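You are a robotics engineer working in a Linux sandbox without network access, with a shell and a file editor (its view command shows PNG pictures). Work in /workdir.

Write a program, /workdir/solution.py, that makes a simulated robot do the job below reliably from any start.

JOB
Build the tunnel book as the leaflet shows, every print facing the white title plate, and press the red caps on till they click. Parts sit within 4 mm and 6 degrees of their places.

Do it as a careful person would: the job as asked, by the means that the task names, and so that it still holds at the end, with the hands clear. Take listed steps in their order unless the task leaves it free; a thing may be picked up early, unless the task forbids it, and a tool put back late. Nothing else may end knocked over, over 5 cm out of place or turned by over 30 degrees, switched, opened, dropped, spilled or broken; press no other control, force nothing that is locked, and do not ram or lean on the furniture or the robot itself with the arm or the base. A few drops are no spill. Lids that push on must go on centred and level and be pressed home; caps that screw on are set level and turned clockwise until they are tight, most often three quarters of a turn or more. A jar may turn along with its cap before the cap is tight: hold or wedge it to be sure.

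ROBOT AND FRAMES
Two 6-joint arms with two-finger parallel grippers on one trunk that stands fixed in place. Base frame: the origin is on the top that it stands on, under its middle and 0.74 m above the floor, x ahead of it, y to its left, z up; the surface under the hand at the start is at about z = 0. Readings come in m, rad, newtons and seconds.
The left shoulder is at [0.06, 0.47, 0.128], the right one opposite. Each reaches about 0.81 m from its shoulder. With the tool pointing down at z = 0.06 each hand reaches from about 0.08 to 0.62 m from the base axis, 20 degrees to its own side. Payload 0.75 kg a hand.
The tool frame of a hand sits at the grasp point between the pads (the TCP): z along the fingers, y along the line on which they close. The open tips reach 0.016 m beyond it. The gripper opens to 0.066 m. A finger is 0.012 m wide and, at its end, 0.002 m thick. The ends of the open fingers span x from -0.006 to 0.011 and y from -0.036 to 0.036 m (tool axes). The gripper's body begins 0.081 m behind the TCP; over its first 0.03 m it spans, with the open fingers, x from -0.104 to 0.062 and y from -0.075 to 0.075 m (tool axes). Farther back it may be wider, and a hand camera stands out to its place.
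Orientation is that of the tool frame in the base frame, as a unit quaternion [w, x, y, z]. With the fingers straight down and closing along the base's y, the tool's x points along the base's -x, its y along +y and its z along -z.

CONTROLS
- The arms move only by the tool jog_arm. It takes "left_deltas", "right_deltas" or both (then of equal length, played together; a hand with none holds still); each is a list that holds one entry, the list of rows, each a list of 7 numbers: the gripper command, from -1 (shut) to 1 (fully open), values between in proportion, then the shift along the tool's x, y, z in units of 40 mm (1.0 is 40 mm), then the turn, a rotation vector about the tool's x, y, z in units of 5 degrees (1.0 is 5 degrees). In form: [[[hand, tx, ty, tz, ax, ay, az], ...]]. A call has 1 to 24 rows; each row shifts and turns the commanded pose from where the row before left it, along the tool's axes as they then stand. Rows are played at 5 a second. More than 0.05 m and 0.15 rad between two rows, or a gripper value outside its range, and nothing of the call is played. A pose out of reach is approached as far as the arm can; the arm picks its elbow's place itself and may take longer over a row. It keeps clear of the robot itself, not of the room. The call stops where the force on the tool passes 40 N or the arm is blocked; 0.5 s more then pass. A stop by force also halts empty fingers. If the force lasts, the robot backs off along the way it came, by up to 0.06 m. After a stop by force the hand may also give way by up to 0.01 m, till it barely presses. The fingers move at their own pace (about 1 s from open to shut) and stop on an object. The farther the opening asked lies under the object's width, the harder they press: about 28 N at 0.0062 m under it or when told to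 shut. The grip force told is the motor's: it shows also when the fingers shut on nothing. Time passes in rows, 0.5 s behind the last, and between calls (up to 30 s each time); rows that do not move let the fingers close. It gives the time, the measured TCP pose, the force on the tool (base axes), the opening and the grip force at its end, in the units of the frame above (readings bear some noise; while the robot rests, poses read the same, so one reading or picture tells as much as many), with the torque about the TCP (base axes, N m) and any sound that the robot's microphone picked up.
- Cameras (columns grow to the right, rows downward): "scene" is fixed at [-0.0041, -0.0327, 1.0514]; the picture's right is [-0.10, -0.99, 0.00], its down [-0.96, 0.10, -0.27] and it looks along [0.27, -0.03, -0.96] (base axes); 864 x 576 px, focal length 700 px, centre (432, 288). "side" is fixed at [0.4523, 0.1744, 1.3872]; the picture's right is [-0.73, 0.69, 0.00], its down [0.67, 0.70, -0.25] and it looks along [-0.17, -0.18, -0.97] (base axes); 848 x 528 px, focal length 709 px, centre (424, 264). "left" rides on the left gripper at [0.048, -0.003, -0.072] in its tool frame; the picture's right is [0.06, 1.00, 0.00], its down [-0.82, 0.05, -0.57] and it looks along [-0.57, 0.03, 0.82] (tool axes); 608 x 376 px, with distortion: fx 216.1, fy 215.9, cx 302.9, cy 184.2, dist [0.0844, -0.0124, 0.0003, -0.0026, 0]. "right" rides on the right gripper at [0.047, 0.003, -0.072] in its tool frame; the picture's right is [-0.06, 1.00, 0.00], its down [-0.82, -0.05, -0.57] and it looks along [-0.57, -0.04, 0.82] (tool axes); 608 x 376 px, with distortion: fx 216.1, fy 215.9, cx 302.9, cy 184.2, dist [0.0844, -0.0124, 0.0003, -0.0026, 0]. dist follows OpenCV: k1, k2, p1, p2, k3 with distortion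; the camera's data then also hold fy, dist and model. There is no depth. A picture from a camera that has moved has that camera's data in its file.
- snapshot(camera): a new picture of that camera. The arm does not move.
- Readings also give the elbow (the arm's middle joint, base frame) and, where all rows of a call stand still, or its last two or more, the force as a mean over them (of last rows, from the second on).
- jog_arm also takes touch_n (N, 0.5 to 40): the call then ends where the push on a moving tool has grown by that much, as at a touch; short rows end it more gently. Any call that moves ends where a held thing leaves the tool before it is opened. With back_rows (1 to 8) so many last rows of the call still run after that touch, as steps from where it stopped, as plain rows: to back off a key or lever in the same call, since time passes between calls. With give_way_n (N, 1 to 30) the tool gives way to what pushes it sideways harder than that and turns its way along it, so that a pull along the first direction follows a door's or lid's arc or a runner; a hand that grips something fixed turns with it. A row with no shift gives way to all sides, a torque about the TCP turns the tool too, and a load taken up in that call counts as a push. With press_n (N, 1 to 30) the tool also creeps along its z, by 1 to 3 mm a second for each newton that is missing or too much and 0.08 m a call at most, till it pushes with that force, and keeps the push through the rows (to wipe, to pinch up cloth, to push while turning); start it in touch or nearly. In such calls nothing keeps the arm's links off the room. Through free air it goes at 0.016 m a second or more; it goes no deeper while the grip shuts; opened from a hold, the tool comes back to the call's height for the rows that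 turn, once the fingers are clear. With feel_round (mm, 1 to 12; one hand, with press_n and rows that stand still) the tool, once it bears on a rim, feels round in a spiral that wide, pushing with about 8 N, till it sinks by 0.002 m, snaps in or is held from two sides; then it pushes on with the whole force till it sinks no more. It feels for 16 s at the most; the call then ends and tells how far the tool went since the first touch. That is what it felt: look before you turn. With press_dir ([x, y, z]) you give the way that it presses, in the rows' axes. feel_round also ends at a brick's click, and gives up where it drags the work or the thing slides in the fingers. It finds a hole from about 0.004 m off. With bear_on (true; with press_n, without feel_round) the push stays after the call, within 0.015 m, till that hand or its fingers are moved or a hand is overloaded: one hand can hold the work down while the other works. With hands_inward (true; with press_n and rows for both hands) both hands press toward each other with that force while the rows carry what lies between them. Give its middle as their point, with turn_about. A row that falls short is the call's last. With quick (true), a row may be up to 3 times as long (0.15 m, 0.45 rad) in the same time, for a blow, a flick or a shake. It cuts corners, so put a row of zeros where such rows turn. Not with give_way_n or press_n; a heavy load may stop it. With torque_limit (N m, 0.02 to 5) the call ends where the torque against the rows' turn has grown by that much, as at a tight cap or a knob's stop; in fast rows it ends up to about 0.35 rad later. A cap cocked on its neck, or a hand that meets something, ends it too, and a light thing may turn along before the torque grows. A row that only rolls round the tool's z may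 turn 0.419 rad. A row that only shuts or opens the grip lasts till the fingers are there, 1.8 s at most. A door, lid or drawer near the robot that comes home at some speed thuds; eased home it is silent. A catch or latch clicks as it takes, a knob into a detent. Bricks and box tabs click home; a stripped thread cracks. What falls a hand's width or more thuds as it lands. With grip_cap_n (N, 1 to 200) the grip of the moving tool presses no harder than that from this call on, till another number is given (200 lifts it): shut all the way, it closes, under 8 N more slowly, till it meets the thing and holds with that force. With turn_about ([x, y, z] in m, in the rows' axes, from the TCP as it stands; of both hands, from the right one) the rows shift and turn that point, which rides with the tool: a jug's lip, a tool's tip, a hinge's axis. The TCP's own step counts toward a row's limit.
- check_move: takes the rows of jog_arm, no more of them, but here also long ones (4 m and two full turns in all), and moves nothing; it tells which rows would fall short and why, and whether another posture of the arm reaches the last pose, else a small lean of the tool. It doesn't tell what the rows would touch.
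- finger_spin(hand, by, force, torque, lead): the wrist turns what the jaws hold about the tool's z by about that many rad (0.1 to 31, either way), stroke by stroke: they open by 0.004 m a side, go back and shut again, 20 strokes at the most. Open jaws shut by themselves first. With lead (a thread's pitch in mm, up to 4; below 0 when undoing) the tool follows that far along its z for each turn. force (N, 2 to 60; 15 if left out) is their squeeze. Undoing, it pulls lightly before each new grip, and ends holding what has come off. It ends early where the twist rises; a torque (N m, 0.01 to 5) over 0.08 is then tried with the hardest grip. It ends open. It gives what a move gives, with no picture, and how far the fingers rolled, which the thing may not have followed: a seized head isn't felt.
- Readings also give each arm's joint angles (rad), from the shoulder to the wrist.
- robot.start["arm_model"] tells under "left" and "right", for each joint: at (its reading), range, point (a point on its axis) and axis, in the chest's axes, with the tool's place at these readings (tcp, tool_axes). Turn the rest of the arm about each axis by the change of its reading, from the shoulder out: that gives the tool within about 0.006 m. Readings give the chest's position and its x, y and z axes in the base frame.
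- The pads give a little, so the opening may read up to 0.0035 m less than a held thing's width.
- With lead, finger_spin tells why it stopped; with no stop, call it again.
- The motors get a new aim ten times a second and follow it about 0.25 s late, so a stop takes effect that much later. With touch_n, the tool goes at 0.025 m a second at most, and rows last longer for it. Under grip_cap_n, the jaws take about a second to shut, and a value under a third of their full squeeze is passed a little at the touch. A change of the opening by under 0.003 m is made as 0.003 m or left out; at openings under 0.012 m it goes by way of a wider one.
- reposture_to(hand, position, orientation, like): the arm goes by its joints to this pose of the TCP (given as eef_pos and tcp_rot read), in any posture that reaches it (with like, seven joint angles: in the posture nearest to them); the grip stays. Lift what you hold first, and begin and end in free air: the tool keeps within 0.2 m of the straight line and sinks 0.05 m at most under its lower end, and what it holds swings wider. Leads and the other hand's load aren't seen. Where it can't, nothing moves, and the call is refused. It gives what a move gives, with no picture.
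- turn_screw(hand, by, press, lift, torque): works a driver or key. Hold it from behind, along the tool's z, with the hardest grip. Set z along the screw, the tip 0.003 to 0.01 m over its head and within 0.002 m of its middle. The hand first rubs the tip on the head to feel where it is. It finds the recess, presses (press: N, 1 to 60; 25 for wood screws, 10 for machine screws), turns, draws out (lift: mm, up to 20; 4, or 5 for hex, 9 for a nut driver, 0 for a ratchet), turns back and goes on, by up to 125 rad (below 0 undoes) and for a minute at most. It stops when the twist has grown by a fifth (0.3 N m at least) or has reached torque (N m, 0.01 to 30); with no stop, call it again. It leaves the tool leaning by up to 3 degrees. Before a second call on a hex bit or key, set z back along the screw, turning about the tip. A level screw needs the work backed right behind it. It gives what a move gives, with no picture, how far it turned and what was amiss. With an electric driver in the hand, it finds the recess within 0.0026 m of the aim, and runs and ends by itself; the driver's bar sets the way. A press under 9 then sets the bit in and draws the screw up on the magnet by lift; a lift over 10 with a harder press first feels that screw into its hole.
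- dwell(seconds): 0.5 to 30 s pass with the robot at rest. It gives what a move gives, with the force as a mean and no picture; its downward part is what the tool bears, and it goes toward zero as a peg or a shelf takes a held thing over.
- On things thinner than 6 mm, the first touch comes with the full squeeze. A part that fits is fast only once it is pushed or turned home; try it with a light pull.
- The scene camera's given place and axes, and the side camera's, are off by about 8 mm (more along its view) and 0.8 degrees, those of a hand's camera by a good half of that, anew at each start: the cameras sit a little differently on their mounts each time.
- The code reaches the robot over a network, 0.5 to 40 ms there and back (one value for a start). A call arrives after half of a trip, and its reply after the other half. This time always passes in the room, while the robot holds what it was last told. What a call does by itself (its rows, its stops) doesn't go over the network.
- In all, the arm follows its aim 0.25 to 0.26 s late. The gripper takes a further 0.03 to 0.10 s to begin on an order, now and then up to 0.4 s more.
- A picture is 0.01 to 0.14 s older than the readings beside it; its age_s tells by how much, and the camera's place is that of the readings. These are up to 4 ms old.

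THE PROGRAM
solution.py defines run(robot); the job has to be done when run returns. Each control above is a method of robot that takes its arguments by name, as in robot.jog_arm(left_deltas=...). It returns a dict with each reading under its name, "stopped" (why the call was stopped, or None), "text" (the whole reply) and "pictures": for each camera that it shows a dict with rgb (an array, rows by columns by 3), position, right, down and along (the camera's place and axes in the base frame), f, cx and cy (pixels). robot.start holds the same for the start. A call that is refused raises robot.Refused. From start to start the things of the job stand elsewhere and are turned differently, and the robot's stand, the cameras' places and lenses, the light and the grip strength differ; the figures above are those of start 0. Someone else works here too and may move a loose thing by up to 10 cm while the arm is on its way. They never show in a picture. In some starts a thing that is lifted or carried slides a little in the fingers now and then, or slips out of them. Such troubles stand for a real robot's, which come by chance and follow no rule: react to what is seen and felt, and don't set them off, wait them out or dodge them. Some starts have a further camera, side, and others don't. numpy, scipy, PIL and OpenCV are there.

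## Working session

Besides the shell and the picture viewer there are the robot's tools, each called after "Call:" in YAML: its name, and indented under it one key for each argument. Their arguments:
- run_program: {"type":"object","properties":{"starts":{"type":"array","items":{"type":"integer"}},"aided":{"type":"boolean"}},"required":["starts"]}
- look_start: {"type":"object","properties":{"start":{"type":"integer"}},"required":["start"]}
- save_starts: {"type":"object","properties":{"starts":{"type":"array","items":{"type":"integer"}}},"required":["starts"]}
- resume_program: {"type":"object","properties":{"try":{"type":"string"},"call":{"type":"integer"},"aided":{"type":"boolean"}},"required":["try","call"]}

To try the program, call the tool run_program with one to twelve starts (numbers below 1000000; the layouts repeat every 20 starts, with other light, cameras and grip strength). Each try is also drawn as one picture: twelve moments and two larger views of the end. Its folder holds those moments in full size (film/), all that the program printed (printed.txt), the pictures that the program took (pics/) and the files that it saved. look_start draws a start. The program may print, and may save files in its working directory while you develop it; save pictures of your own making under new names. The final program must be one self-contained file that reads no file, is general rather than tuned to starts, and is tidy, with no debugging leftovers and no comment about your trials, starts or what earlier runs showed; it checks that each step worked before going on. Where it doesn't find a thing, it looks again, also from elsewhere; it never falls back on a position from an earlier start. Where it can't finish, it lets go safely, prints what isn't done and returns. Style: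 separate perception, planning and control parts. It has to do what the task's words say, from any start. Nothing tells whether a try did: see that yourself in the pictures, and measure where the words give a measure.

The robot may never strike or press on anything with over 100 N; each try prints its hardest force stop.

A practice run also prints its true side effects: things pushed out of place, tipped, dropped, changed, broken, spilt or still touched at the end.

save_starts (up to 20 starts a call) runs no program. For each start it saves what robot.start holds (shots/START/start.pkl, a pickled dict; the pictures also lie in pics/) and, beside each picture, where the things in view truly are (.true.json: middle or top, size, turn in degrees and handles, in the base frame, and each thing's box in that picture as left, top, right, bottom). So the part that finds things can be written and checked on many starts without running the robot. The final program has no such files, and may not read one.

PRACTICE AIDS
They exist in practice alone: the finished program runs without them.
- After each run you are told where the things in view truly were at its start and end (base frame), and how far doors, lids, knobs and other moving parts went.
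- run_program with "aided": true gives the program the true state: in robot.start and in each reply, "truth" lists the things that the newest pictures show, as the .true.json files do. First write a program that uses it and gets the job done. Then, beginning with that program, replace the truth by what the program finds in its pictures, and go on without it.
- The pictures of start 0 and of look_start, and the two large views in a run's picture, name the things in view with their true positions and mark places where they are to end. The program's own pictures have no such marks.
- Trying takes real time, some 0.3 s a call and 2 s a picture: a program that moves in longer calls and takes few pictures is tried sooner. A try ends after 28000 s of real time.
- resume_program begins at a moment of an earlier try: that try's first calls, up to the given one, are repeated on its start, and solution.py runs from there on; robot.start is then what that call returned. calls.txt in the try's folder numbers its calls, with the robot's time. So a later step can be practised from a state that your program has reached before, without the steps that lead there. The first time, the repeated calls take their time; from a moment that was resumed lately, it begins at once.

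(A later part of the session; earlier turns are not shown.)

```bash
cd /workdir && cat src/f_job.py
```

```text
# ======================================================================================
# The job
# ======================================================================================

class Workshop:
    """Both arms in the room: getting about, calibrating and finding things."""

    CALIBRATION_TOUR = [((0.0, 0.03, 0.2), 90, 35), ((0.06, 0.06, 0.18), 70, 40), ((-0.05, 0.0, 0.18), 100, 45),
                        ((-0.03, 0.1, 0.19), 120, 15), ((-0.03, 0.08, 0.17), 170, 5), ((-0.01, 0.09, 0.17), 200, 10),
                        ((0.0, 0.1, 0.17), 230, 10), ((0.03, 0.2, 0.2), 100, 35), ((-0.04, 0.15, 0.2), 60, 50)]
    SURVEYS = [[(-0.03, -0.45), (-0.03, -0.30), (-0.03, -0.14)], [(0.12, -0.36), (0.12, -0.16), (-0.14, -0.10)],
               [(0.10, 0.22), (-0.12, 0.26)], [(0.16, -0.42), (-0.14, -0.34)]]
    COUNTS = {"pillar": 4, "rail": 2, "cap": 4}

    def __init__(self, robot):
        self.left, self.right = Arm(robot, "left"), Arm(robot, "right")
        self.world = World([self.left, self.right])

    def sided(self, arm, place, azimuth=90, lean=35):
        """A tool pose that is given for the left arm, mirrored for the right one."""
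        sign = 1 if arm is self.left else -1
        return Pose(np.multiply(place, (1, sign, 1)), leaning(-sign * azimuth, lean))

    def way(self, arm, goal):
        q = arm.calibration.solve(goal)
        room = Room(arm.calibration, arm.shape(), self.world.around(arm))
        return room.path(arm.q, q) if q is not None and room.clearance(q) > 0.001 else None

    def go(self, arm, goal):
        """Move to a pose by a free way; the other arm makes room if it has to."""
        path = self.way(arm, goal)
        if not path and self.park(self.world.other(arm)):
            path = self.way(arm, goal)
        dbg('  go', arm.side, goal.p * 1e3, path and len(path))
        arm.follow(path)

    def park(self, arm):
        """Take an arm out of the other's way; tells whether it had to move."""
        home = self.sided(arm, (-0.03, 0.33, 0.24), 90, 20)
        away = np.linalg.norm(arm.tool.p - home.p) > 0.02
        if away:
            arm.follow(self.way(arm, home))
        return away

    def openings(self):
        """The base's empty slots and holes."""
        return self.world.empty("card", SLOT_X), self.world.empty("pillar", HOLES)

    def screens(self, arm, *without):
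        """What may hide things from an arm's camera."""
        loads = [moved(each.tool @ each.held, box_between(*BLOCKS[each.load.kind]))
                 for each in self.world.arms if each.load and each.load not in without]
        return self.world.around(arm, *without) + loads

    def locate(self, arm, view=None):
        """Take a picture and improve the arm's calibration by the fixtures in it; gives the view, or None."""
        view, calibration = view or arm.look(), arm.calibration
        view.pose = calibration.camera(arm.q)
        doubt, boxes = calibration.camera_doubt(arm.q), self.screens(arm)
        slots, holes = self.openings()
        blur = np.sqrt(np.trace(doubt[:3, :3])) / 0.25 * view.focal[0]
        reaches = [reach for reach in (10, 7, 5, 3, 2) if reach < 3 + 4 * blur]
        fit_camera(view, lambda eye: fixture_outline(eye, (), holes), boxes, np.linalg.inv(doubt), reaches)
        fit = fit_camera(view, lambda eye: fixture_outline(eye, slots, holes), boxes, trust(0.005, 0.03), (2, 1.5, 1.5))
        dbg('  locate', arm.side, fit.agreeing, fit.tried, calibration.camera(arm.q).step_to(fit.pose) * 1e3)
        keep(view)
        if fit.agreeing < max(50, 0.55 * fit.tried):
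            return None
        calibration.add(arm.q, fit)
        return view

    def spread_arms(self):
        for arm in self.world.arms:
            arm.synchronise()
            arm.slide(Pose(self.sided(arm, (0.27, 0.33, 0.25)).p, arm.tool.R))

    def calibrate(self, arm):
        """Find the kit from above, then tour round it to learn the arm's errors."""
        for place in ((0.32, 0.06, 0.25), (0.29, 0.11, 0.28), (0.34, 0.12, 0.24)):
            arm.calibration.restart(Pose())
            arm.follow(joint_line(arm.q, arm.calibration.solve(self.sided(arm, place, 100, 35))))
            view = arm.look()
            kit = search_kit(view)
            for each in (arm, self.world.other(arm)):
                if not each.calibration.sightings:
                    each.calibration.restart(kit)
            if self.locate(arm, view):
                break
        else:
            raise Trouble("the kit wasn't found")
        for stop in self.CALIBRATION_TOUR:
            tool = self.sided(arm, *stop)
            if ease(arm, tool, OPEN, self.world.around(arm), 0) > 0.3 and abs(arm.calibration.solve(tool)[5] - arm.q[5]) < 2.8:
                self.go(arm, tool)
                self.locate(arm)
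        if len(arm.calibration.sightings) < 5:
            raise Trouble(f"the {arm.side} arm couldn't be calibrated")
        self.park(arm)

    def name_cards(self):
        """Tell the cards in the rack by the colours of their prints."""
        readings = []
        for place, azimuth, lean in (((-0.12, 0.23, 0.19), 180, 0), ((-0.14, 0.25, 0.21), 170, 5), ((-0.13, 0.2, 0.18), 190, 0)):
            self.go(self.left, Pose(place, leaning(azimuth, lean)))
            view = self.left.look()
            readings.append(read_prints(self.locate(self.left, view) or view, self.screens(self.left)))
            dbg('prints', readings[-1][0], readings[-1][1])
            if readings[-1][1] < 0.25:
                break
        slots, _ = min(readings, key=lambda reading: reading[1])
        for name, slot in zip(PRINTS, slots):
            self.world.of_kind("card", False)[slot].name = name

    def missing(self, kind):
        return self.COUNTS[kind] - sum(part.kind == kind for part in self.world.parts)

    def find_loose_parts(self):
        """Look over board and table until all pillars, rails and caps are known."""
        views = []
        for survey in self.SURVEYS:
            if not any(map(self.missing, self.COUNTS)):
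                return
            for x, y in survey:
                arm = self.left if y > 0 else self.right
                tool = self.sided(arm, (x, abs(y), 0.25))
                if ease(arm, tool, OPEN, self.world.standing(arm), 0) > 0:
                    arm.set_opening(OPEN)
                    self.go(arm, tool)
                    view = arm.look()
                    if not self.locate(arm, view):
                        view.pose = arm.calibration.camera(arm.q)
                    views.append((view, self.screens(arm)))
            for kind in filter(self.missing, self.COUNTS):
                traces = self.traces(kind, views)
                for _ in range(self.missing(kind) + 1):
                    rough = self.missing(kind) and traces.find()
                    if rough:
                        self.inspect(traces, rough)
        if any(map(self.missing, self.COUNTS)):
            raise Trouble(f"a {next(filter(self.missing, self.COUNTS))} wasn't found")

    def traces(self, kind, views=()):
        return Traces(kind, [part.pose for part in self.world.parts if part.kind == kind], views)

    def inspect(self, traces, rough):
        """Look closely at a place where a loose part seems to be, and take note of it if it's there."""
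        part, eyes = Part(traces.kind, rough), []
        yaw = np.degrees(np.arctan2(rough.R[1, 0], rough.R[0, 0]))
        azimuths = yaw + np.array([90, -90, 60, -60, 120, -120]) if part.kind == "rail" else range(0, 360, 30)
        self.world.parts.append(part)
        for arm in sorted(self.world.arms * 2, key=lambda arm: np.linalg.norm(arm.tool.p - rough.p)):
            tools = viewpoints(arm, part, azimuths, self.world.standing(arm, part))
            tool = next((tool for tool in tools if all(np.linalg.norm(tool.p - eye) > 0.04 for eye in eyes)), None)
            if not tool or len(eyes) == 2:
                continue
            eyes.append(tool.p)
            arm.set_opening(OPEN)
            self.go(arm, tool)
            view, boxes = arm.look(), self.screens(arm, part)
            traces.add(view, boxes)
            for guess in (part.pose, traces.refine(part.pose)[1])[len(traces.maps) > 1:]:
                fit = see_rail(view, guess, boxes) if part.kind == "rail" else see_round_part(view, part.kind, guess, boxes)
                dbg('inspect', part.kind, guess.p * 1e3, '->', fit.pose.p * 1e3, fit.pose.R[:, 2], fit.agreeing, fit.tried)
                keep(view, part=fit.pose, kind=part.kind)
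                if convincing(fit, 0.75 - 0.07 * len(eyes)) and not traces.knows(fit.pose):
                    part.pose = fit.pose
                    traces.account_for(fit.pose)
                    return
        self.world.parts.remove(part)
        traces.strike_out(rough)


class Handler(Workshop):
    """Takes parts, sees how they sit in the hand, and moves the loose ones to where they can be fitted from."""

    RISE = 0.04

    def __init__(self, robot):
        super().__init__(robot)
        self.errand = None

    def grip(self, arm, part, grasp):
        """Look for a part at its place, and shut the fingers on it."""
        arm.set_opening(OPENINGS[part.kind])
        self.go(arm, (part.pose @ grasp).shifted(RISES[part.kind] * upward(part.pose @ grasp)))
        if part.kind != "card":
            view = arm.look()
            fit = see_again(view, part.kind, part.pose, self.screens(arm, part))
            dbg('  before', part.name, fit.agreeing, fit.tried, part.pose.step_to(fit.pose) * 1e3)
            keep(view, part=fit.pose, kind=part.kind)
            if convincing(fit):
                part.pose = fit.pose
            elif not convincing(fit, 0.45):
                self.world.parts.remove(part)
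                raise Trouble(f"a {part.kind} isn't where it was")
        tool, tip = part.pose @ grasp, [Z * TIP]
        above = tool.shifted(0.6 * self.RISE * upward(tool))
        arm.slide(above)
        arm.settle(above, tip, 0.0015)
        arm.slide(tool, 0.008, False)
        arm.settle(tool, tip, 0.001, 3)
        if arm.tool.p[2] > tool.p[2] + 0.003:
            arm.slide(tool.shifted(self.RISE * Z), free=False)
            raise Trouble(f"the fingers met something at a {part.kind}")
        arm.set_opening(0)
        dbg('  gripped', arm.opening * 1e3)
        if not arm.holds(part.kind):
            arm.set_opening(OPENINGS[part.kind])
            arm.slide(tool.shifted(self.RISE * Z), free=False)
            raise Trouble(f"a {part.kind} wasn't gripped")
        arm.load, arm.work, arm.held = part, part, squared(arm.tool.inverse() @ part.pose)

    def take(self, arm, part, grasp):
        """Grip a part and lift it clear."""
        self.grip(arm, part, grasp)
        arm.slide(arm.tool.shifted(0.024 * Z), 0.008, False)
        arm.slide((part.pose @ grasp).shifted(self.RISE * Z))
        arm.check_load()

    def leave(self, arm, pose, opening=None):
        """Let go of the load, which then rests at a pose, and rise from it."""
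        part, tool = arm.load, arm.tool
        arm.check_load()
        arm.load, part.pose = None, pose
        arm.set_opening(opening or OPENINGS[part.kind])
        arm.slide(tool.shifted(RISES[part.kind] * Z), 0.012, False)

    def weigh(self, arm, views=None, ground=None):
        """See how the load sits in the hand; gives its pose."""
        arm.check_load()
        views = views or [arm.look()]
        fit = see_in_hand(views, arm.tool, arm.load.kind, arm.held, self.world.standing(arm), ground)
        dbg('  in hand', fit.agreeing, fit.tried, (arm.tool @ arm.held).step_to(fit.pose) * 1e3, 'at', fit.pose.p * 1e3)
        keep(views[-1], part=fit.pose, kind=arm.load.kind, tool=arm.tool)
        if convincing(fit, 0.7 if ground else 0.5):
            arm.held = arm.tool.inverse() @ fit.pose
        return arm.tool @ arm.held

    def fetch(self, transfer):
        self.park(self.world.other(transfer.arm))
        self.errand, transfer.part.pose = transfer, transfer.source
        self.take(transfer.arm, transfer.part, transfer.grasp)

    def put_down(self, arm, *preferred):
        """Put the load down, at a preferred place if the hand can get there, and see how it has come to rest."""
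        part = arm.load
        self.weigh(arm)
        place = Mover(self.world, part).deposit(arm, preferred) or part.pose
        self.go(arm, place.shifted(self.RISE * Z) @ arm.held.inverse())
        self.weigh(arm)
        arm.slide(place.shifted(0.008 * Z) @ arm.held.inverse(), 0.012)
        arm.settle(place.shifted(0.008 * Z) @ arm.held.inverse(), [arm.held.p], 0.0015)
        arm.guide([place.shifted(0.004 * Z), place])
        self.leave(arm, place)
        if part.kind in self.COUNTS:
            self.world.parts.remove(part)
            self.inspect(self.traces(part.kind), place)

    def shift(self, transfer):
        """Move a loose part to another place; tells whether there was one to move."""
        if transfer:
            dbg('shift', transfer.arm.side, transfer.part.kind, transfer.source.p * 1e3, transfer.place.p * 1e3, transfer.place.R[:, 2], transfer.ease)
            self.fetch(transfer)
            self.put_down(transfer.arm, transfer.place)
        return bool(transfer)

    def draw_out(self, mover):
        """Draw a part that can't be gripped where it lies a little way off, with a fingertip; tells whether it could be reached."""
        pull, part = mover.pull(), mover.part
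        if pull:
            arm, tool, way = pull
            dbg('pull', arm.side, part.kind, tool.p * 1e3, way * 1e3)
            arm.set_opening(NEARLY_SHUT)
            self.go(arm, tool.shifted(0.025 * Z))
            arm.slide(tool.shifted(0.008 * Z), 0.008)
            arm.settle(tool.shifted(0.008 * Z), [Z * TIP], 0.0015)
            for goal in (tool.shifted(-0.003 * Z), tool.shifted(way - 0.003 * Z), tool.shifted(way + 0.025 * Z)):
                arm.slide(goal, 0.004, False)
            self.world.parts.remove(part)
            self.inspect(self.traces(part.kind), part.pose.shifted(0.7 * way))
        return bool(pull)

    def seats(self, kind):
        """The free seats for pillars, rails or caps, the left ones first."""
        if kind == "rail":
            seats = [Pose((0, y, RAIL_Z)) for _, y in HOLES[::2]]
        else:
            seats = [Pose((*hole, CAP_Z if kind == "cap" else SEAT_Z)) for hole in HOLES]
        taken = [part.pose.p for part in self.world.of_kind(kind, True)]
        return [seat for seat in seats if all(np.linalg.norm(seat.p - p) > 0.02 for p in taken)]

    def allot(self, kind, extra=()):
        """Share the loose parts out among the free seats: for each seat its part's mover, and the transfer if there is one."""
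        self.find_loose_parts()
        movers, seats = [Mover(self.world, part) for part in self.world.of_kind(kind, False)], self.seats(kind)
        if kind == "pillar":
            movers, seats = movers[:1], seats[:1]
        table = [[mover.direct(mover.part.pose, seat, extra) for mover in movers] for seat in seats]
< truncated lines 301-335 >
...         arm.load = None
                self.world.parts.remove(part)
                if part.kind not in self.COUNTS: raise RuntimeError('dropped')
            elif part and (part.built or part.snapped):
                part.built = True
                self.leave(arm, arm.tool @ arm.held)
            elif part and part.kind != "card" and (afresh or part.kind == "cap" or self.errand.place.p[2] < SEAT_Z):
                self.world.setbacks.append((arm, self.errand.grasp))
                self.put_down(arm)


class Builder(Handler):
    """Builds the book, step by step."""

    CARD_GRASP = Pose((0, 0, 0.101), leaning(-90, 37))
    CARD_WATCH = Pose((-0.14, -0.12, 0.09), leaning(220, -15))
    ATTEMPTS = 8

    def __init__(self, robot):
        super().__init__(robot)
        self.finished = 0

    def steps(self):
        steps = [("spreading the arms", self.spread_arms),
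                 ("calibrating the left arm", partial(self.calibrate, self.left)),
                 ("reading the cards", self.name_cards),
                 ("parking", partial(self.park, self.left)),
                 ("calibrating the right arm", partial(self.calibrate, self.right)),
                 ("finding rails and caps", self.find_loose_parts),
                 ("laying out rails and caps", self.lay_out)]
        steps += [(f"the {name} card", partial(self.insert_card, name, x)) for name, x in zip(PRINTS, SLOT_X)]
        for kind, count, fit in (("pillar", 4, self.insert_pillar), ("rail", 2, self.fit_rail), ("cap", 4, self.fit_cap)):
            steps += [(f"{kind} {k}", partial(self.fit_up_to, kind, k, fit)) for k in range(1, count + 1)]
        return steps + [("clearing the hands", self.clear_hands)]

    def build(self):
        steps = self.steps()
        for label, step in steps[self.finished:STOP]:
            trouble = self.attempt(step, label)
            if trouble:
                print(f"Stopped: {trouble}. Not done: " + ", ".join(label for label, _ in steps[self.finished:]))
                self.attempt(self.clear_hands)
                return
            self.finished += 1
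            checkpoint(self.finished, self)

    def attempt(self, step, label=''):
        """Try a step until it works; gives the last trouble if it doesn't."""
        self.world.setbacks = []
        for count in range(self.ATTEMPTS):
            try:
                dbg('STEP', self.finished, label, count)
                self.recover(afresh=count % 3 == 0)
                step()
                return None
            except Trouble as trouble:
                dbg('TROUBLE', trouble)
                checkpoint(f't{ncall()}', self)
                last = trouble
        return last

    def fit_up_to(self, kind, count, fit):
        if len(self.world.of_kind(kind, True)) < count:
            fit()
        self.press_caps()

    def clear_hands(self):
        for arm in self.world.arms:
            if arm.load:
                self.put_down(arm, arm.load.pose)
        for arm in self.world.arms:
            self.park(arm)

    def confirm(self, arm, part, observer=None):
        """See that the part which an arm has let go sits in its seat; if it doesn't, take it again or seek it anew."""
        view, boxes = (observer or arm).look(), self.screens(observer or arm, part)
        if part.kind in SOLIDS:
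            fit = see_again(view, part.kind, part.pose, boxes)
        else:
            fit = see_standing(view, part.pose, OUTLINES[part.kind], boxes)
        dbg('  confirm', part.name, fit.agreeing, fit.tried, part.pose.step_to(fit.pose) * 1e3, part.snapped)
        keep(view, part=fit.pose, kind=part.kind)
        part.built = part.snapped or convincing(fit, 0.5) and np.linalg.norm(fit.pose.p - part.pose.p) < 0.0045
        if convincing(fit) and (part.kind == "cap" or not part.built):
            part.pose = fit.pose
        if not part.built:
            if part.kind == "cap":
                self.world.parts.remove(part)
            else:
                self.take(arm, part, arm.held.inverse())
            raise Trouble(f"a {part.kind} doesn't sit in its seat")

    # ---------------------------------------------------------------- cards and pillars

    def sight(self, arm, observer):
        """See the card in the hand and the base below it with both cameras; gives the base's pose as the arm has to take it."""
        views = [each.look() for each in (arm, observer)]
        base, seen = (see_base(view, *self.openings(), self.screens(each)) for view, each in zip(views, (arm, observer)))
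        dbg('  base', Pose().step_to(base) * 1e3, Pose().step_to(seen) * 1e3)
        views[1].pose = base @ seen.inverse() @ views[1].pose
        arm.blank_fingers(views[1])
        self.weigh(arm, views)
        return base

    def insert_card(self, name, x):
        arm, observer = self.left, self.right
        card = next(part for part in self.world.parts if part.name == name)
        if np.linalg.norm(observer.tool.p - self.CARD_WATCH.p) > 0.01:
            observer.set_opening(OPEN)
            self.go(observer, self.CARD_WATCH)
        if not arm.load:
            self.take(arm, card, self.CARD_GRASP)
        self.leave(arm, self.lower_card(arm, observer, x), 0.013)
        self.confirm(arm, card, observer)

    def lower_card(self, arm, observer, x, error=np.zeros(3)):
        """A low corner taps its way into the slot and is drawn to its end; then the card is levelled and lowered."""
        slot, foot = Pose(X * x), np.array([Y, -Y]) * CARD_HALF[1]

        def at(short, depth, tilt, aside=0):
            corner = np.array([aside, 1000 * SLOT_HALF[1] - short, 1000 * BASE_Z - depth]) / 1000 + error
            return slot @ Pose(corner, turn(-X * np.radians(tilt))) @ Pose(foot[1])

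        def corners_in_slot():
            return 1000 * ((slot.inverse() @ arm.tool @ arm.held)(foot) - BASE_Z * Z)

        def note(label):
            dbg('  ' + label, (corners_in_slot() - np.array([Y, -Y]) * 55.6).ravel())

        self.go(arm, at(5, -20, 9.5, 3.5) @ arm.held.inverse())
        slot = self.sight(arm, observer) @ slot
        for reach in (3.5, 6):
            arm.slide(at(5, -12, 9.5, reach) @ arm.held.inverse(), 0.006)
            arm.settle(at(5, -12, 9.5, reach) @ arm.held.inverse(), arm.held(foot), (0.001, 0.0015, 0.003))
            if arm.tap(arm.held(foot[0]), slot(BASE_Z * Z)[2], -X * reach / 500):
                break
        else:
            raise Trouble("a card didn't find its slot")
        note('peck')
        (aside, along, low), (_, _, high) = corners_in_slot() - 1000 * error
        short, tilt = 1000 * SLOT_HALF[1] - along, np.degrees((high - low) / (2000 * CARD_HALF[1]))
        arm.guide([at(short, depth, tilt, aside) for depth in (6, 7, 8)])
        note('deeper')
        arm.guide([at(*stage, aside) for stage in np.linspace((short, 8, tilt), (-2, 10, tilt), 7)[1:]])
        note('dragged')
        arm.guide([at(*stage, aside) for stage in np.linspace((-2, 10, tilt), (-2.7, 12, 1), 7)[1:]] + [at(-0.5, 12.5, 0, aside)])
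        note('level')
        self.sight(arm, observer)
        note('seen')
        if corners_in_slot()[:, 2].max() > -3.5:
            arm.slide(arm.tool.shifted(0.03 * Z), 0.007, False)
            raise Trouble("a card didn't enter its slot")
        arm.guide([at(0.6, depth, 0) for depth in (13.5, 14.5, 15.5)])
        arm.settle(at(0.6, 15.5, 0) @ arm.held.inverse(), [np.zeros(3)], (0.001, 0.0015, 0.002), 3)
        note('down')
        return slot.shifted(SEAT_Z * Z)

    def insert_pillar(self):
        """The tilted foot is dragged until its rim drops into the hole; then the pillar is set upright and lowered."""
        arm, place = self.bring("pillar")
        pillar, hole = arm.load, np.r_[place.p[:2], BASE_Z]
        way = drag_direction(arm, place, np.radians(12), self.world.around(arm))
        inward = 0.0007 * unit((arm.shoulder - hole) * (1, 1, 0))

        def at(beyond, depth, tilt):
            rim = hole + inward * (tilt > 0) + way * (PILLAR_RADIUS + beyond / 1000) - Z * depth / 1000
            return Pose(rim, turn(np.cross(Z, way) * np.radians(tilt))) @ Pose(-PILLAR_RADIUS * way, place.R)

        def depth():
            return BASE_Z - (arm.tool @ arm.held).p[2]

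        self.sound(arm, Pose(hole + 0.008 * np.sign(hole[1]) * Y, place.R))
        arm.slide(at(-2, -11, 12) @ arm.held.inverse(), 0.012)
        hole = see_hole(arm.look(), hole, self.screens(arm))
        arm.slide(at(-3, -2.5, 12) @ arm.held.inverse(), 0.004)
        arm.settle(at(-3, -2.5, 12) @ arm.held.inverse(), [arm.held.p], (0.001, 0.001, 0.002))
        arm.guide([at(-3, down, 12) for down in (0, 2, 3.5)])
        arm.swing(arm.held.p, 0.008 * way)
        dbg('  dragged', way, ((arm.tool @ arm.held).p - hole) * 1e3)
        arm.guide([at(*stage) for stage in ((4, 5.5, 10), (3.5, 7, 7), (2.5, 8.5, 4), (1.5, 10, 2), (0.5, 11, 0))])
        dbg('  upright', ((arm.tool @ arm.held).p - hole) * 1e3)
        if depth() > 0.0035:
            arm.guide([at(0, down, 0) for down in np.linspace(min(15, 1000 * depth()), 17.5, 4)[1:]])
            dbg('  lowered', ((arm.tool @ arm.held).p - hole) * 1e3)
        if depth() < 0.011:
            arm.guide([at(0, down, 0) for down in np.linspace(1000 * depth(), -10, 5)[1:]])
            raise Trouble("a pillar didn't enter its hole")
        self.leave(arm, at(0, 1000 * (BASE_Z - SEAT_Z), 0), 0.026)
        self.confirm(arm, pillar)

    def sound(self, arm, stand):
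        """Stand the load on the base for a moment, to see exactly where its foot is in the hand."""
        self.go(arm, stand.shifted(0.025 * Z) @ arm.held.inverse())
        self.weigh(arm)
        arm.slide(stand.shifted(0.012 * Z) @ arm.held.inverse(), 0.006)
        arm.settle(stand.shifted(0.012 * Z) @ arm.held.inverse(), [arm.held.p], (0.0015, 0.0015, 0.003))
        if arm.touch_down(arm.held.p, stand.p[2]):
            self.weigh(arm, ground=stand.p[2])
        arm.slide(arm.tool.shifted(0.012 * Z), 0.006, False)

    # ---------------------------------------------------------------- rails and caps

    def sight_pin(self, arm, near, axes, offset):
        """Hover so that the pin near a place shows beside the load, at an offset in its axes; gives the pin's tip."""
        pillar = min(self.world.of_kind("pillar", True), key=lambda pillar: np.linalg.norm((pillar.pose.p - near)[:2]))
        for choice in hovers(arm, pillar.pose(Z * PIN_TOP), axes, offset):
            path = next(filter(None, (self.way(arm, hover @ arm.held.inverse()) for hover in choice)), None)
            if not path:
                continue
            arm.follow(path)
            view = arm.look()
            view.blank_out([self.weigh(arm, [view])(SOLIDS[arm.load.kind])], 2)
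            boxes = self.screens(arm, pillar, arm.load, *self.world.of_kind("rail", True))
            fit = see_pin(view, pillar.pose, pillar_outline if arm.load.kind == "rail" else pin_outline, boxes)
            dbg('  pin', fit.agreeing, fit.tried, (fit.pose(Z * PIN_TOP) - pillar.pose(Z * PIN_TOP)) * 1e3, fit.pose(Z * PIN_TOP) * 1e3)
            keep(view, part=fit.pose, kind='pillar')
            if convincing(fit):
                pillar.pose = fit.pose
                break
        else:
            if not self.world.setbacks:
                raise Trouble("a pin wasn't seen")
        return pillar.pose(Z * PIN_TOP)

    def fit_rail(self):
        """The rail is lowered level over both pins of its side."""
        arm, place = self.bring("rail")
        rail, holes = arm.load, np.array([-X, X]) * RAIL_HOLE_X
        offset = (0.02, 0.032 * np.sign(place.R[1, 1] * place.p[1]), -0.03)
        pins = np.array([self.sight_pin(arm, hole, place.R, offset) for hole in place(holes)])
        along = unit((pins[1] - pins[0]) * (1, 1, 0))
        seat = Pose((*pins.mean(0)[:2], RAIL_Z), np.c_[along, np.cross(Z, along), Z])
        self.go(arm, seat.shifted(0.035 * Z) @ arm.held.inverse())
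        arm.slide(seat.shifted(0.022 * Z) @ arm.held.inverse(), 0.008)
        arm.settle(seat.shifted(0.022 * Z) @ arm.held.inverse(), arm.held(holes), (0.0008, 0.0008, 0.002))
        arm.guide([seat.shifted(height * Z) for height in (0.0195, 0.017, 0.015, 0.013, 0.011)])
        ends = self.weigh(arm)(holes)
        dbg('  ends', (ends - seat(holes)).ravel() * 1e3)
        if ends[:, 2].max() < RAIL_Z + 0.015:
            arm.guide([seat.shifted(height * Z) for height in (0.006, 0.003, 0.001)])
        dbg('  ends', ((arm.tool @ arm.held)(holes) - seat(holes)).ravel() * 1e3)
        if (arm.tool @ arm.held).p[2] > RAIL_Z + 0.007:
            arm.slide(arm.tool.shifted(0.02 * Z), 0.007, False)
            raise Trouble("a rail didn't go over its pins")
        self.leave(arm, seat)
        self.confirm(arm, rail)

    def fit_cap(self):
        """The cap is set over the tip of its pin."""
        arm, place = self.bring("cap")
        self.sound(arm, place.shifted(-0.024 * np.sign(place.p[0]) * X))
        cap, pin = arm.load, self.sight_pin(arm, place.p, place.R, (0.025, 0, -0.022))
        seat = Pose((*pin[:2], CAP_Z), place.R)
        arm.slide(seat.shifted(0.022 * Z) @ arm.held.inverse(), 0.012)
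        arm.slide(seat.shifted(0.012 * Z) @ arm.held.inverse(), 0.01)
        arm.settle(seat.shifted(0.012 * Z) @ arm.held.inverse(), [arm.held.p], (0.0006, 0.0006, 0.002), 8)
        arm.guide([seat.shifted(height * Z) for height in (0.0095, 0.0075, 0.0055, 0.004, 0.0025)])
        dbg('  cap at', ((arm.tool @ arm.held).p - seat.p) * 1e3, cap.snapped)
        if (arm.tool @ arm.held).p[2] > CAP_Z + 0.005 and not cap.snapped:
            arm.slide(arm.tool.shifted(0.02 * Z), 0.007, False)
            raise Trouble("a cap didn't go over its pin")
        cap.built = True
        self.leave(arm, seat)
        self.confirm(arm, cap)

    def press_caps(self):
        """Caps that haven't snapped home are pressed with the fingertips."""
        for cap in self.world.of_kind("cap", True):
            if cap.snapped:
                continue
            arm = self.world.nearest_arm(cap.pose.p)
            bearers = [cap] + self.world.of_kind("pillar", True)
            _, tool = fingertip(arm, np.r_[cap.pose(Z * CAP_WALL)[:2], CAP_Z + CAP_HEIGHT + 0.002], self.world.standing(arm, *bearers))
            self.go(arm, tool.shifted(0.025 * Z))
            arm.set_opening(NEARLY_SHUT)
            arm.slide(tool.shifted(0.005 * Z), 0.008)
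            arm.settle(tool.shifted(0.005 * Z), [Z * TIP], (0.0008, 0.0008, 0.002))
            arm.slide(tool, 0.002, False)
            arm.press(cap)
            arm.slide(tool.shifted(0.025 * Z), 0.008, False)
            arm.set_opening(OPENINGS["cap"])
            self.confirm(arm, cap)
            if not cap.snapped:
                raise Trouble("a cap didn't click")


def run(robot):
    builder = restore() if RESUME else Builder(robot)
    builder.build()
```

```bash
cd /workdir && sed -n 296,345p src/f_job.py; cat src/e_control.py
```

```text
        self.find_loose_parts()
        movers, seats = [Mover(self.world, part) for part in self.world.of_kind(kind, False)], self.seats(kind)
        if kind == "pillar":
            movers, seats = movers[:1], seats[:1]
        table = [[mover.direct(mover.part.pose, seat, extra) for mover in movers] for seat in seats]
        eases = np.array([[min(transfer.ease, Mover.GOOD) if transfer else -1 for transfer in row] for row in table])
        dbg('allot', kind, eases.ravel() * 100)
        return [(seats[i], movers[j], table[i][j]) for i, j in zip(*linear_sum_assignment(-eases))]

    def improve(self, mover, seat, transfer):
        """Bring a loose part to a better place for its seat; tells whether anything could be done."""
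        return self.shift(mover.relay(seat)) or not transfer and self.draw_out(mover)

    def lay_out(self):
        """Put those parts on the table in front that couldn't be fitted from where they lie once the book stands."""
        for kind in ("rail", "cap"):
            for _ in range(self.COUNTS[kind] + 4):
                if not any(self.improve(mover, seat, transfer) for seat, mover, transfer in self.allot(kind, [FINISHED_BOOK])
                           if not transfer or transfer.ease < 0.5):
                    break

    def bring(self, kind):
        """Get hold of the next pillar, rail or cap; gives the arm and the pose in which the part is to sit."""
        for _ in range(5):
            if any(arm.load for arm in self.world.arms):
                return self.errand.arm, self.errand.place
            seat, mover, transfer = self.allot(kind)[0]
            if transfer:
                self.fetch(transfer)
            elif not self.improve(mover, seat, transfer):
                break
        raise Trouble(f"no {kind} can be brought to its seat")

    def recover(self, afresh):
        """Put the hands in order after a trouble. A part on its way to its seat is kept, unless it's to be taken afresh."""
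        for arm in self.world.arms:
            part = arm.load
            if part and not arm.holds(part.kind):
                dbg('LOST', part.name, arm.opening)
                arm.load = None
                self.world.parts.remove(part)
                if part.kind not in self.COUNTS: raise RuntimeError('dropped')
            elif part and (part.built or part.snapped):
                part.built = True
                self.leave(arm, arm.tool @ arm.held)
            elif part and part.kind != "card" and (afresh or part.kind == "cap" or self.errand.place.p[2] < SEAT_Z):
                self.world.setbacks.append((arm, self.errand.grasp))
                self.put_down(arm)




# ======================================================================================
# Control: one arm, steered by its joints through the friction of its motors
# ======================================================================================

class Trouble(Exception):
    """A step didn't go as it should."""


class Arm:
    """Moves one arm to true poses in the kit frame, works its gripper and takes its pictures."""

    ROW_SHIFT, ROW_TURN, MAX_ROWS = 0.04, np.radians(5), 24
    STIFFNESS = np.array([120.0, 125.0, 190.0, 12.0, 25.0, 15.0])
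    PAD_GIVE = 0.0013

    def __init__(self, robot, side):
        self.robot, self.side = robot, side
        self.chain = Chain(robot.start, side)
        self.load = self.held = self.work = None
        self.read(robot.start)
        picture = robot.start["pictures"].get(side) or robot.snapshot(camera=side)["pictures"][side]
        axes = np.array([picture["right"], picture["down"], picture["along"]]).T
        mount = self.chain.pose(self.q).inverse() @ Pose(picture["position"], nearest_rotation(axes))
        self.calibration = Calibration(self.chain, mount)
        self.aim = self.q.copy()
        self.offset = np.zeros(6)
        self.grip = 1.0

    def read(self, reply):
        """Take in the readings; the tool's place sharpens the rounded joint angles."""
        q = np.array(reply[self.side + "_joint angles"])[Chain.USED]
        tool, jacobian = self.chain.jacobian(q)
        rows = jacobian[:3]
        miss = np.array(reply[self.side + "_eef_pos"]) - tool.p
        self.q = q + rows.T @ np.linalg.solve(rows @ rows.T + 0.03 * np.eye(3), miss)
        self.opening = reply[self.side + "_opening"]
        self.force = np.array(reply[self.side + "_ft_force"])
        for sound in re.findall("snap|click|pop", "".join(re.findall("heard: .*", reply["text"]))) if self.work else ():
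            self.work.snapped = sound != "pop"

    @property
    def tool(self):
        return self.calibration.tool(self.q)

    @property
    def shoulder(self):
        return self.calibration.kit().inverse()(self.chain.points[0])

    def shape(self):
        """Points on the hand and on what it carries, in the tool's frame."""
        points = hand_points(self.opening)
        return np.r_[points, self.held(self.load.points())] if self.load else points

    def holds(self, kind):
        return max(0.0005, WIDTHS[kind] - 0.0038) < self.opening < WIDTHS[kind] + 0.002

    def check_load(self):
        if not self.holds(self.load.kind):
            raise Trouble(f"a {self.load.kind} slipped out")

    def leverage(self, q):
        """The lever (m) with which the weights of wrist and hand bear on the shoulder."""
        tool, points, axes = self.chain.frames(q)
        return np.cross(points[4] + tool((0, 0, -0.11)) - 2 * points[1], -Z) @ axes[1]

    def droop(self, q):
        """How far the joints come to rest from their aims, friction aside."""
        return self.offset + 1e-3 * np.array([0, 31 * self.leverage(q) - 5.5, 7, -2, 0, 0])

    def friction(self, q):
        """How far the joints trail their aims."""
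        return 1e-3 * np.array([2.6, 5.5 + 15 * self.leverage(q), 8.2, 2.6, 4.1, 3.0])

    def synchronise(self):
        """Give the motors a known aim that holds the arm where it stands."""
        like = np.zeros(7)
        like[Chain.USED] = self.aim = self.q - self.droop(self.q)
        here = self.chain.pose(self.aim)
        x, y, z, w = Rotation.from_matrix(here.R).as_quat()
        try:
            self.read(self.robot.reposture_to(hand=self.side, position=here.p.tolist(), orientation=[w, x, y, z],
                                              like=like.tolist()))
        except self.robot.Refused as refusal:
            dbg('refused', refusal)
            return

    def play(self, aims):
        """Send the motors through these joint aims, one row each."""
        rows, last = [], self.chain.pose(self.aim)
        for aim in aims:
            step = last.step_to(self.chain.pose(aim))
            pieces = int(max(np.linalg.norm(step[:3]) / 0.048, np.linalg.norm(step[3:]) / 0.145)) + 1
            for _ in range(pieces):
                shift, twist = step[:3] @ last.R / pieces, step[3:] @ last.R / pieces
                rows.append([self.grip, *(shift / self.ROW_SHIFT).tolist(), *(twist / self.ROW_TURN).tolist()])
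                last = last.nudged(step / pieces)
        for first in range(0, len(rows), self.MAX_ROWS):
            reply = self.robot.jog_arm(**{self.side + "_deltas": [rows[first:first + self.MAX_ROWS]]})
            self.read(reply)
            if reply["stopped"] or "out of reach" in reply["text"]:
                self.synchronise()
                raise Trouble(f"the {self.side} arm stopped: {reply['stopped'] or 'out of reach'}")
        self.aim = np.array(aims[-1])

    def follow(self, path, free=True):
        """Drive the joints along a path, leading each by its friction. In free air, learn from the miss."""
        if not path or any(q is None for q in path):
            raise Trouble(f"the {self.side} arm has no way there")
        aims, reached, heading = [], self.q.copy(), np.zeros(6)
        for q in path:
            moving = np.abs(q - reached) > 1e-3
            heading[moving] = np.sign(q - reached)[moving]
            reached[moving] = q[moving]
            aims.append(q - self.droop(q) + heading * self.friction(q))
        self.play(aims + aims[-1:] * (len(path) > 1))
        if free:
            self.offset += 0.5 * np.clip(self.q - path[-1], -0.015, 0.015)

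    def slide(self, goal, pace=0.025, free=True):
        self.follow(tool_line(self.calibration, self.q, goal, pace), free)

    def guide(self, poses):
        """Lead the held part through these poses, in touch with the work."""
        self.follow([self.calibration.solve(pose @ self.held.inverse(), self.q) for pose in poses], False)

    def settle(self, goal, points, tolerance, tries=6):
        """Bring these points of the tool to where they are at the goal, within a tolerance along each axis."""
        for count in range(tries):
            if (np.abs(self.tool(points) - goal(points)) < tolerance).all():
                break
            self.follow([self.calibration.solve(goal, self.q)])
        dbg('    settled', count, ((self.tool(points) - goal(points)) * 1e3).ravel())

    def turn_for(self, joint, point, shift):
        """The turn of a single joint that moves a point of the tool along a shift by its length."""
        nudge = np.eye(6)[joint] * 1e-3
        return nudge * (shift @ shift) / (shift @ (self.calibration.tool(self.q + nudge)(point) - self.tool(point)))

    def swing(self, point, shift):
        """Drag a point of the tool sideways by the shoulder's turn alone, so that it keeps its height."""
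        sweep = self.turn_for(0, point, shift)
        self.play([self.aim + sweep * share + np.sign(sweep) * self.friction(self.q) for share in (0.25, 0.5, 0.75, 1)])

    def start_down(self, point, sweep=0.0):
        """Take up the shoulder's friction for a way down and a sweep; gives its turn for a millimetre of the way down."""
        down = self.turn_for(1, point, -0.001 * Z)
        ways = np.sign(down + sweep)
        aim = np.where(ways, self.q - self.droop(self.q) + ways * self.friction(self.q), self.aim)
        self.play([aim + down * k for k in (2, 4, 6)])
        return down

    def touch_down(self, point, level):
        """Lower a point of the tool by the shoulder alone until it bears on a level; tells whether it does.

        A halt well above the level may be friction, so it has to last longer to count.
        """
        down, heights = self.start_down(point), [np.inf] * 5 + [self.tool(point)[2]]
        while heights[-1] > level - 0.008 and len(heights) < 25:
            if heights[-3 if heights[-1] < level + 0.0015 else -6] - heights[-1] < 0.001:
                return True
            self.play([self.aim + 1.5 * down])
            heights.append(self.tool(point)[2])
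            dbg('    down', self.tool(point) * 1e3)
        return False

    def tap(self, point, level, shift):
        """Tap a point of the tool on a surface, step by step along a shift, until it sinks in; tells whether it did.

        Only the shoulder's two joints move, so that the friction of the others doesn't scatter the taps.
        """
        sweep = self.turn_for(0, point, shift)
        down = self.start_down(point, sweep)
        low = self.aim + down * (1000 * (self.tool(point)[2] - level) + 5)
        high = low - 11 * down - 2 * np.sign(down) * self.friction(self.q)
        for share in np.arange(0, 1.01, 0.0008 / np.linalg.norm(shift)):
            self.play([aim + sweep * share for aim in (high, high, low - 6 * down, low - 3 * down, low)][2 * (share == 0):])
            dbg('    tap', self.tool(point) * 1e3)
            if self.tool(point)[2] < level - 0.0026:
                return True
        self.play([high + sweep] * 2)
        return False

    def press(self, part):
        """Push the fingertips down on a part ever harder by the shoulder, with the other joints held, until it snaps home."""
        q, trim, self.work = self.q, np.zeros(6), part
        tool, jacobian = self.chain.jacobian(q)
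        levers = -jacobian.T @ np.r_[Z, np.cross(tool.R[:, 2] * TIP, Z)]
        resting = q - self.droop(q) + np.clip(20 * levers, -1, 1) * self.friction(q)
        for force in np.arange(2.5, 33, 2.5):
            self.play([resting + levers * force / self.STIFFNESS + trim] * 2)
            dbg('  push', force, (self.tool.p - self.calibration.tool(q).p) * 1e3, self.force, part.snapped)
            if part.snapped or np.linalg.norm(self.force) > 35 or self.tool.p[2] < self.calibration.tool(q).p[2] - 0.008:
                break
            trim += 0.8 * (q - self.q) * (1, 0, 1, 1, 1, 1)
        self.play([self.aim + (self.q - self.droop(self.q) - self.aim) * share for share in (0.5, 1, 1)])

    def set_opening(self, width):
        grip = float(np.clip(2 * width / OPEN - 1, -1, 1))
        if grip != self.grip:
            self.grip = grip
            self.play([self.aim])

    def look(self):
        picture = self.robot.snapshot(camera=self.side)["pictures"][self.side]
        view = View(picture, self.calibration.camera(self.q))
        self.blank_fingers(view)
        return view

    def blank_fingers(self, view):
        sections = self.tool(np.reshape(fingers(self.opening + self.PAD_GIVE * bool(self.load)), (2, -1, 10, 3)))
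        view.blank_out([finger[k:k + 2].reshape(-1, 3) for finger in sections for k in range(11)], 2)
```

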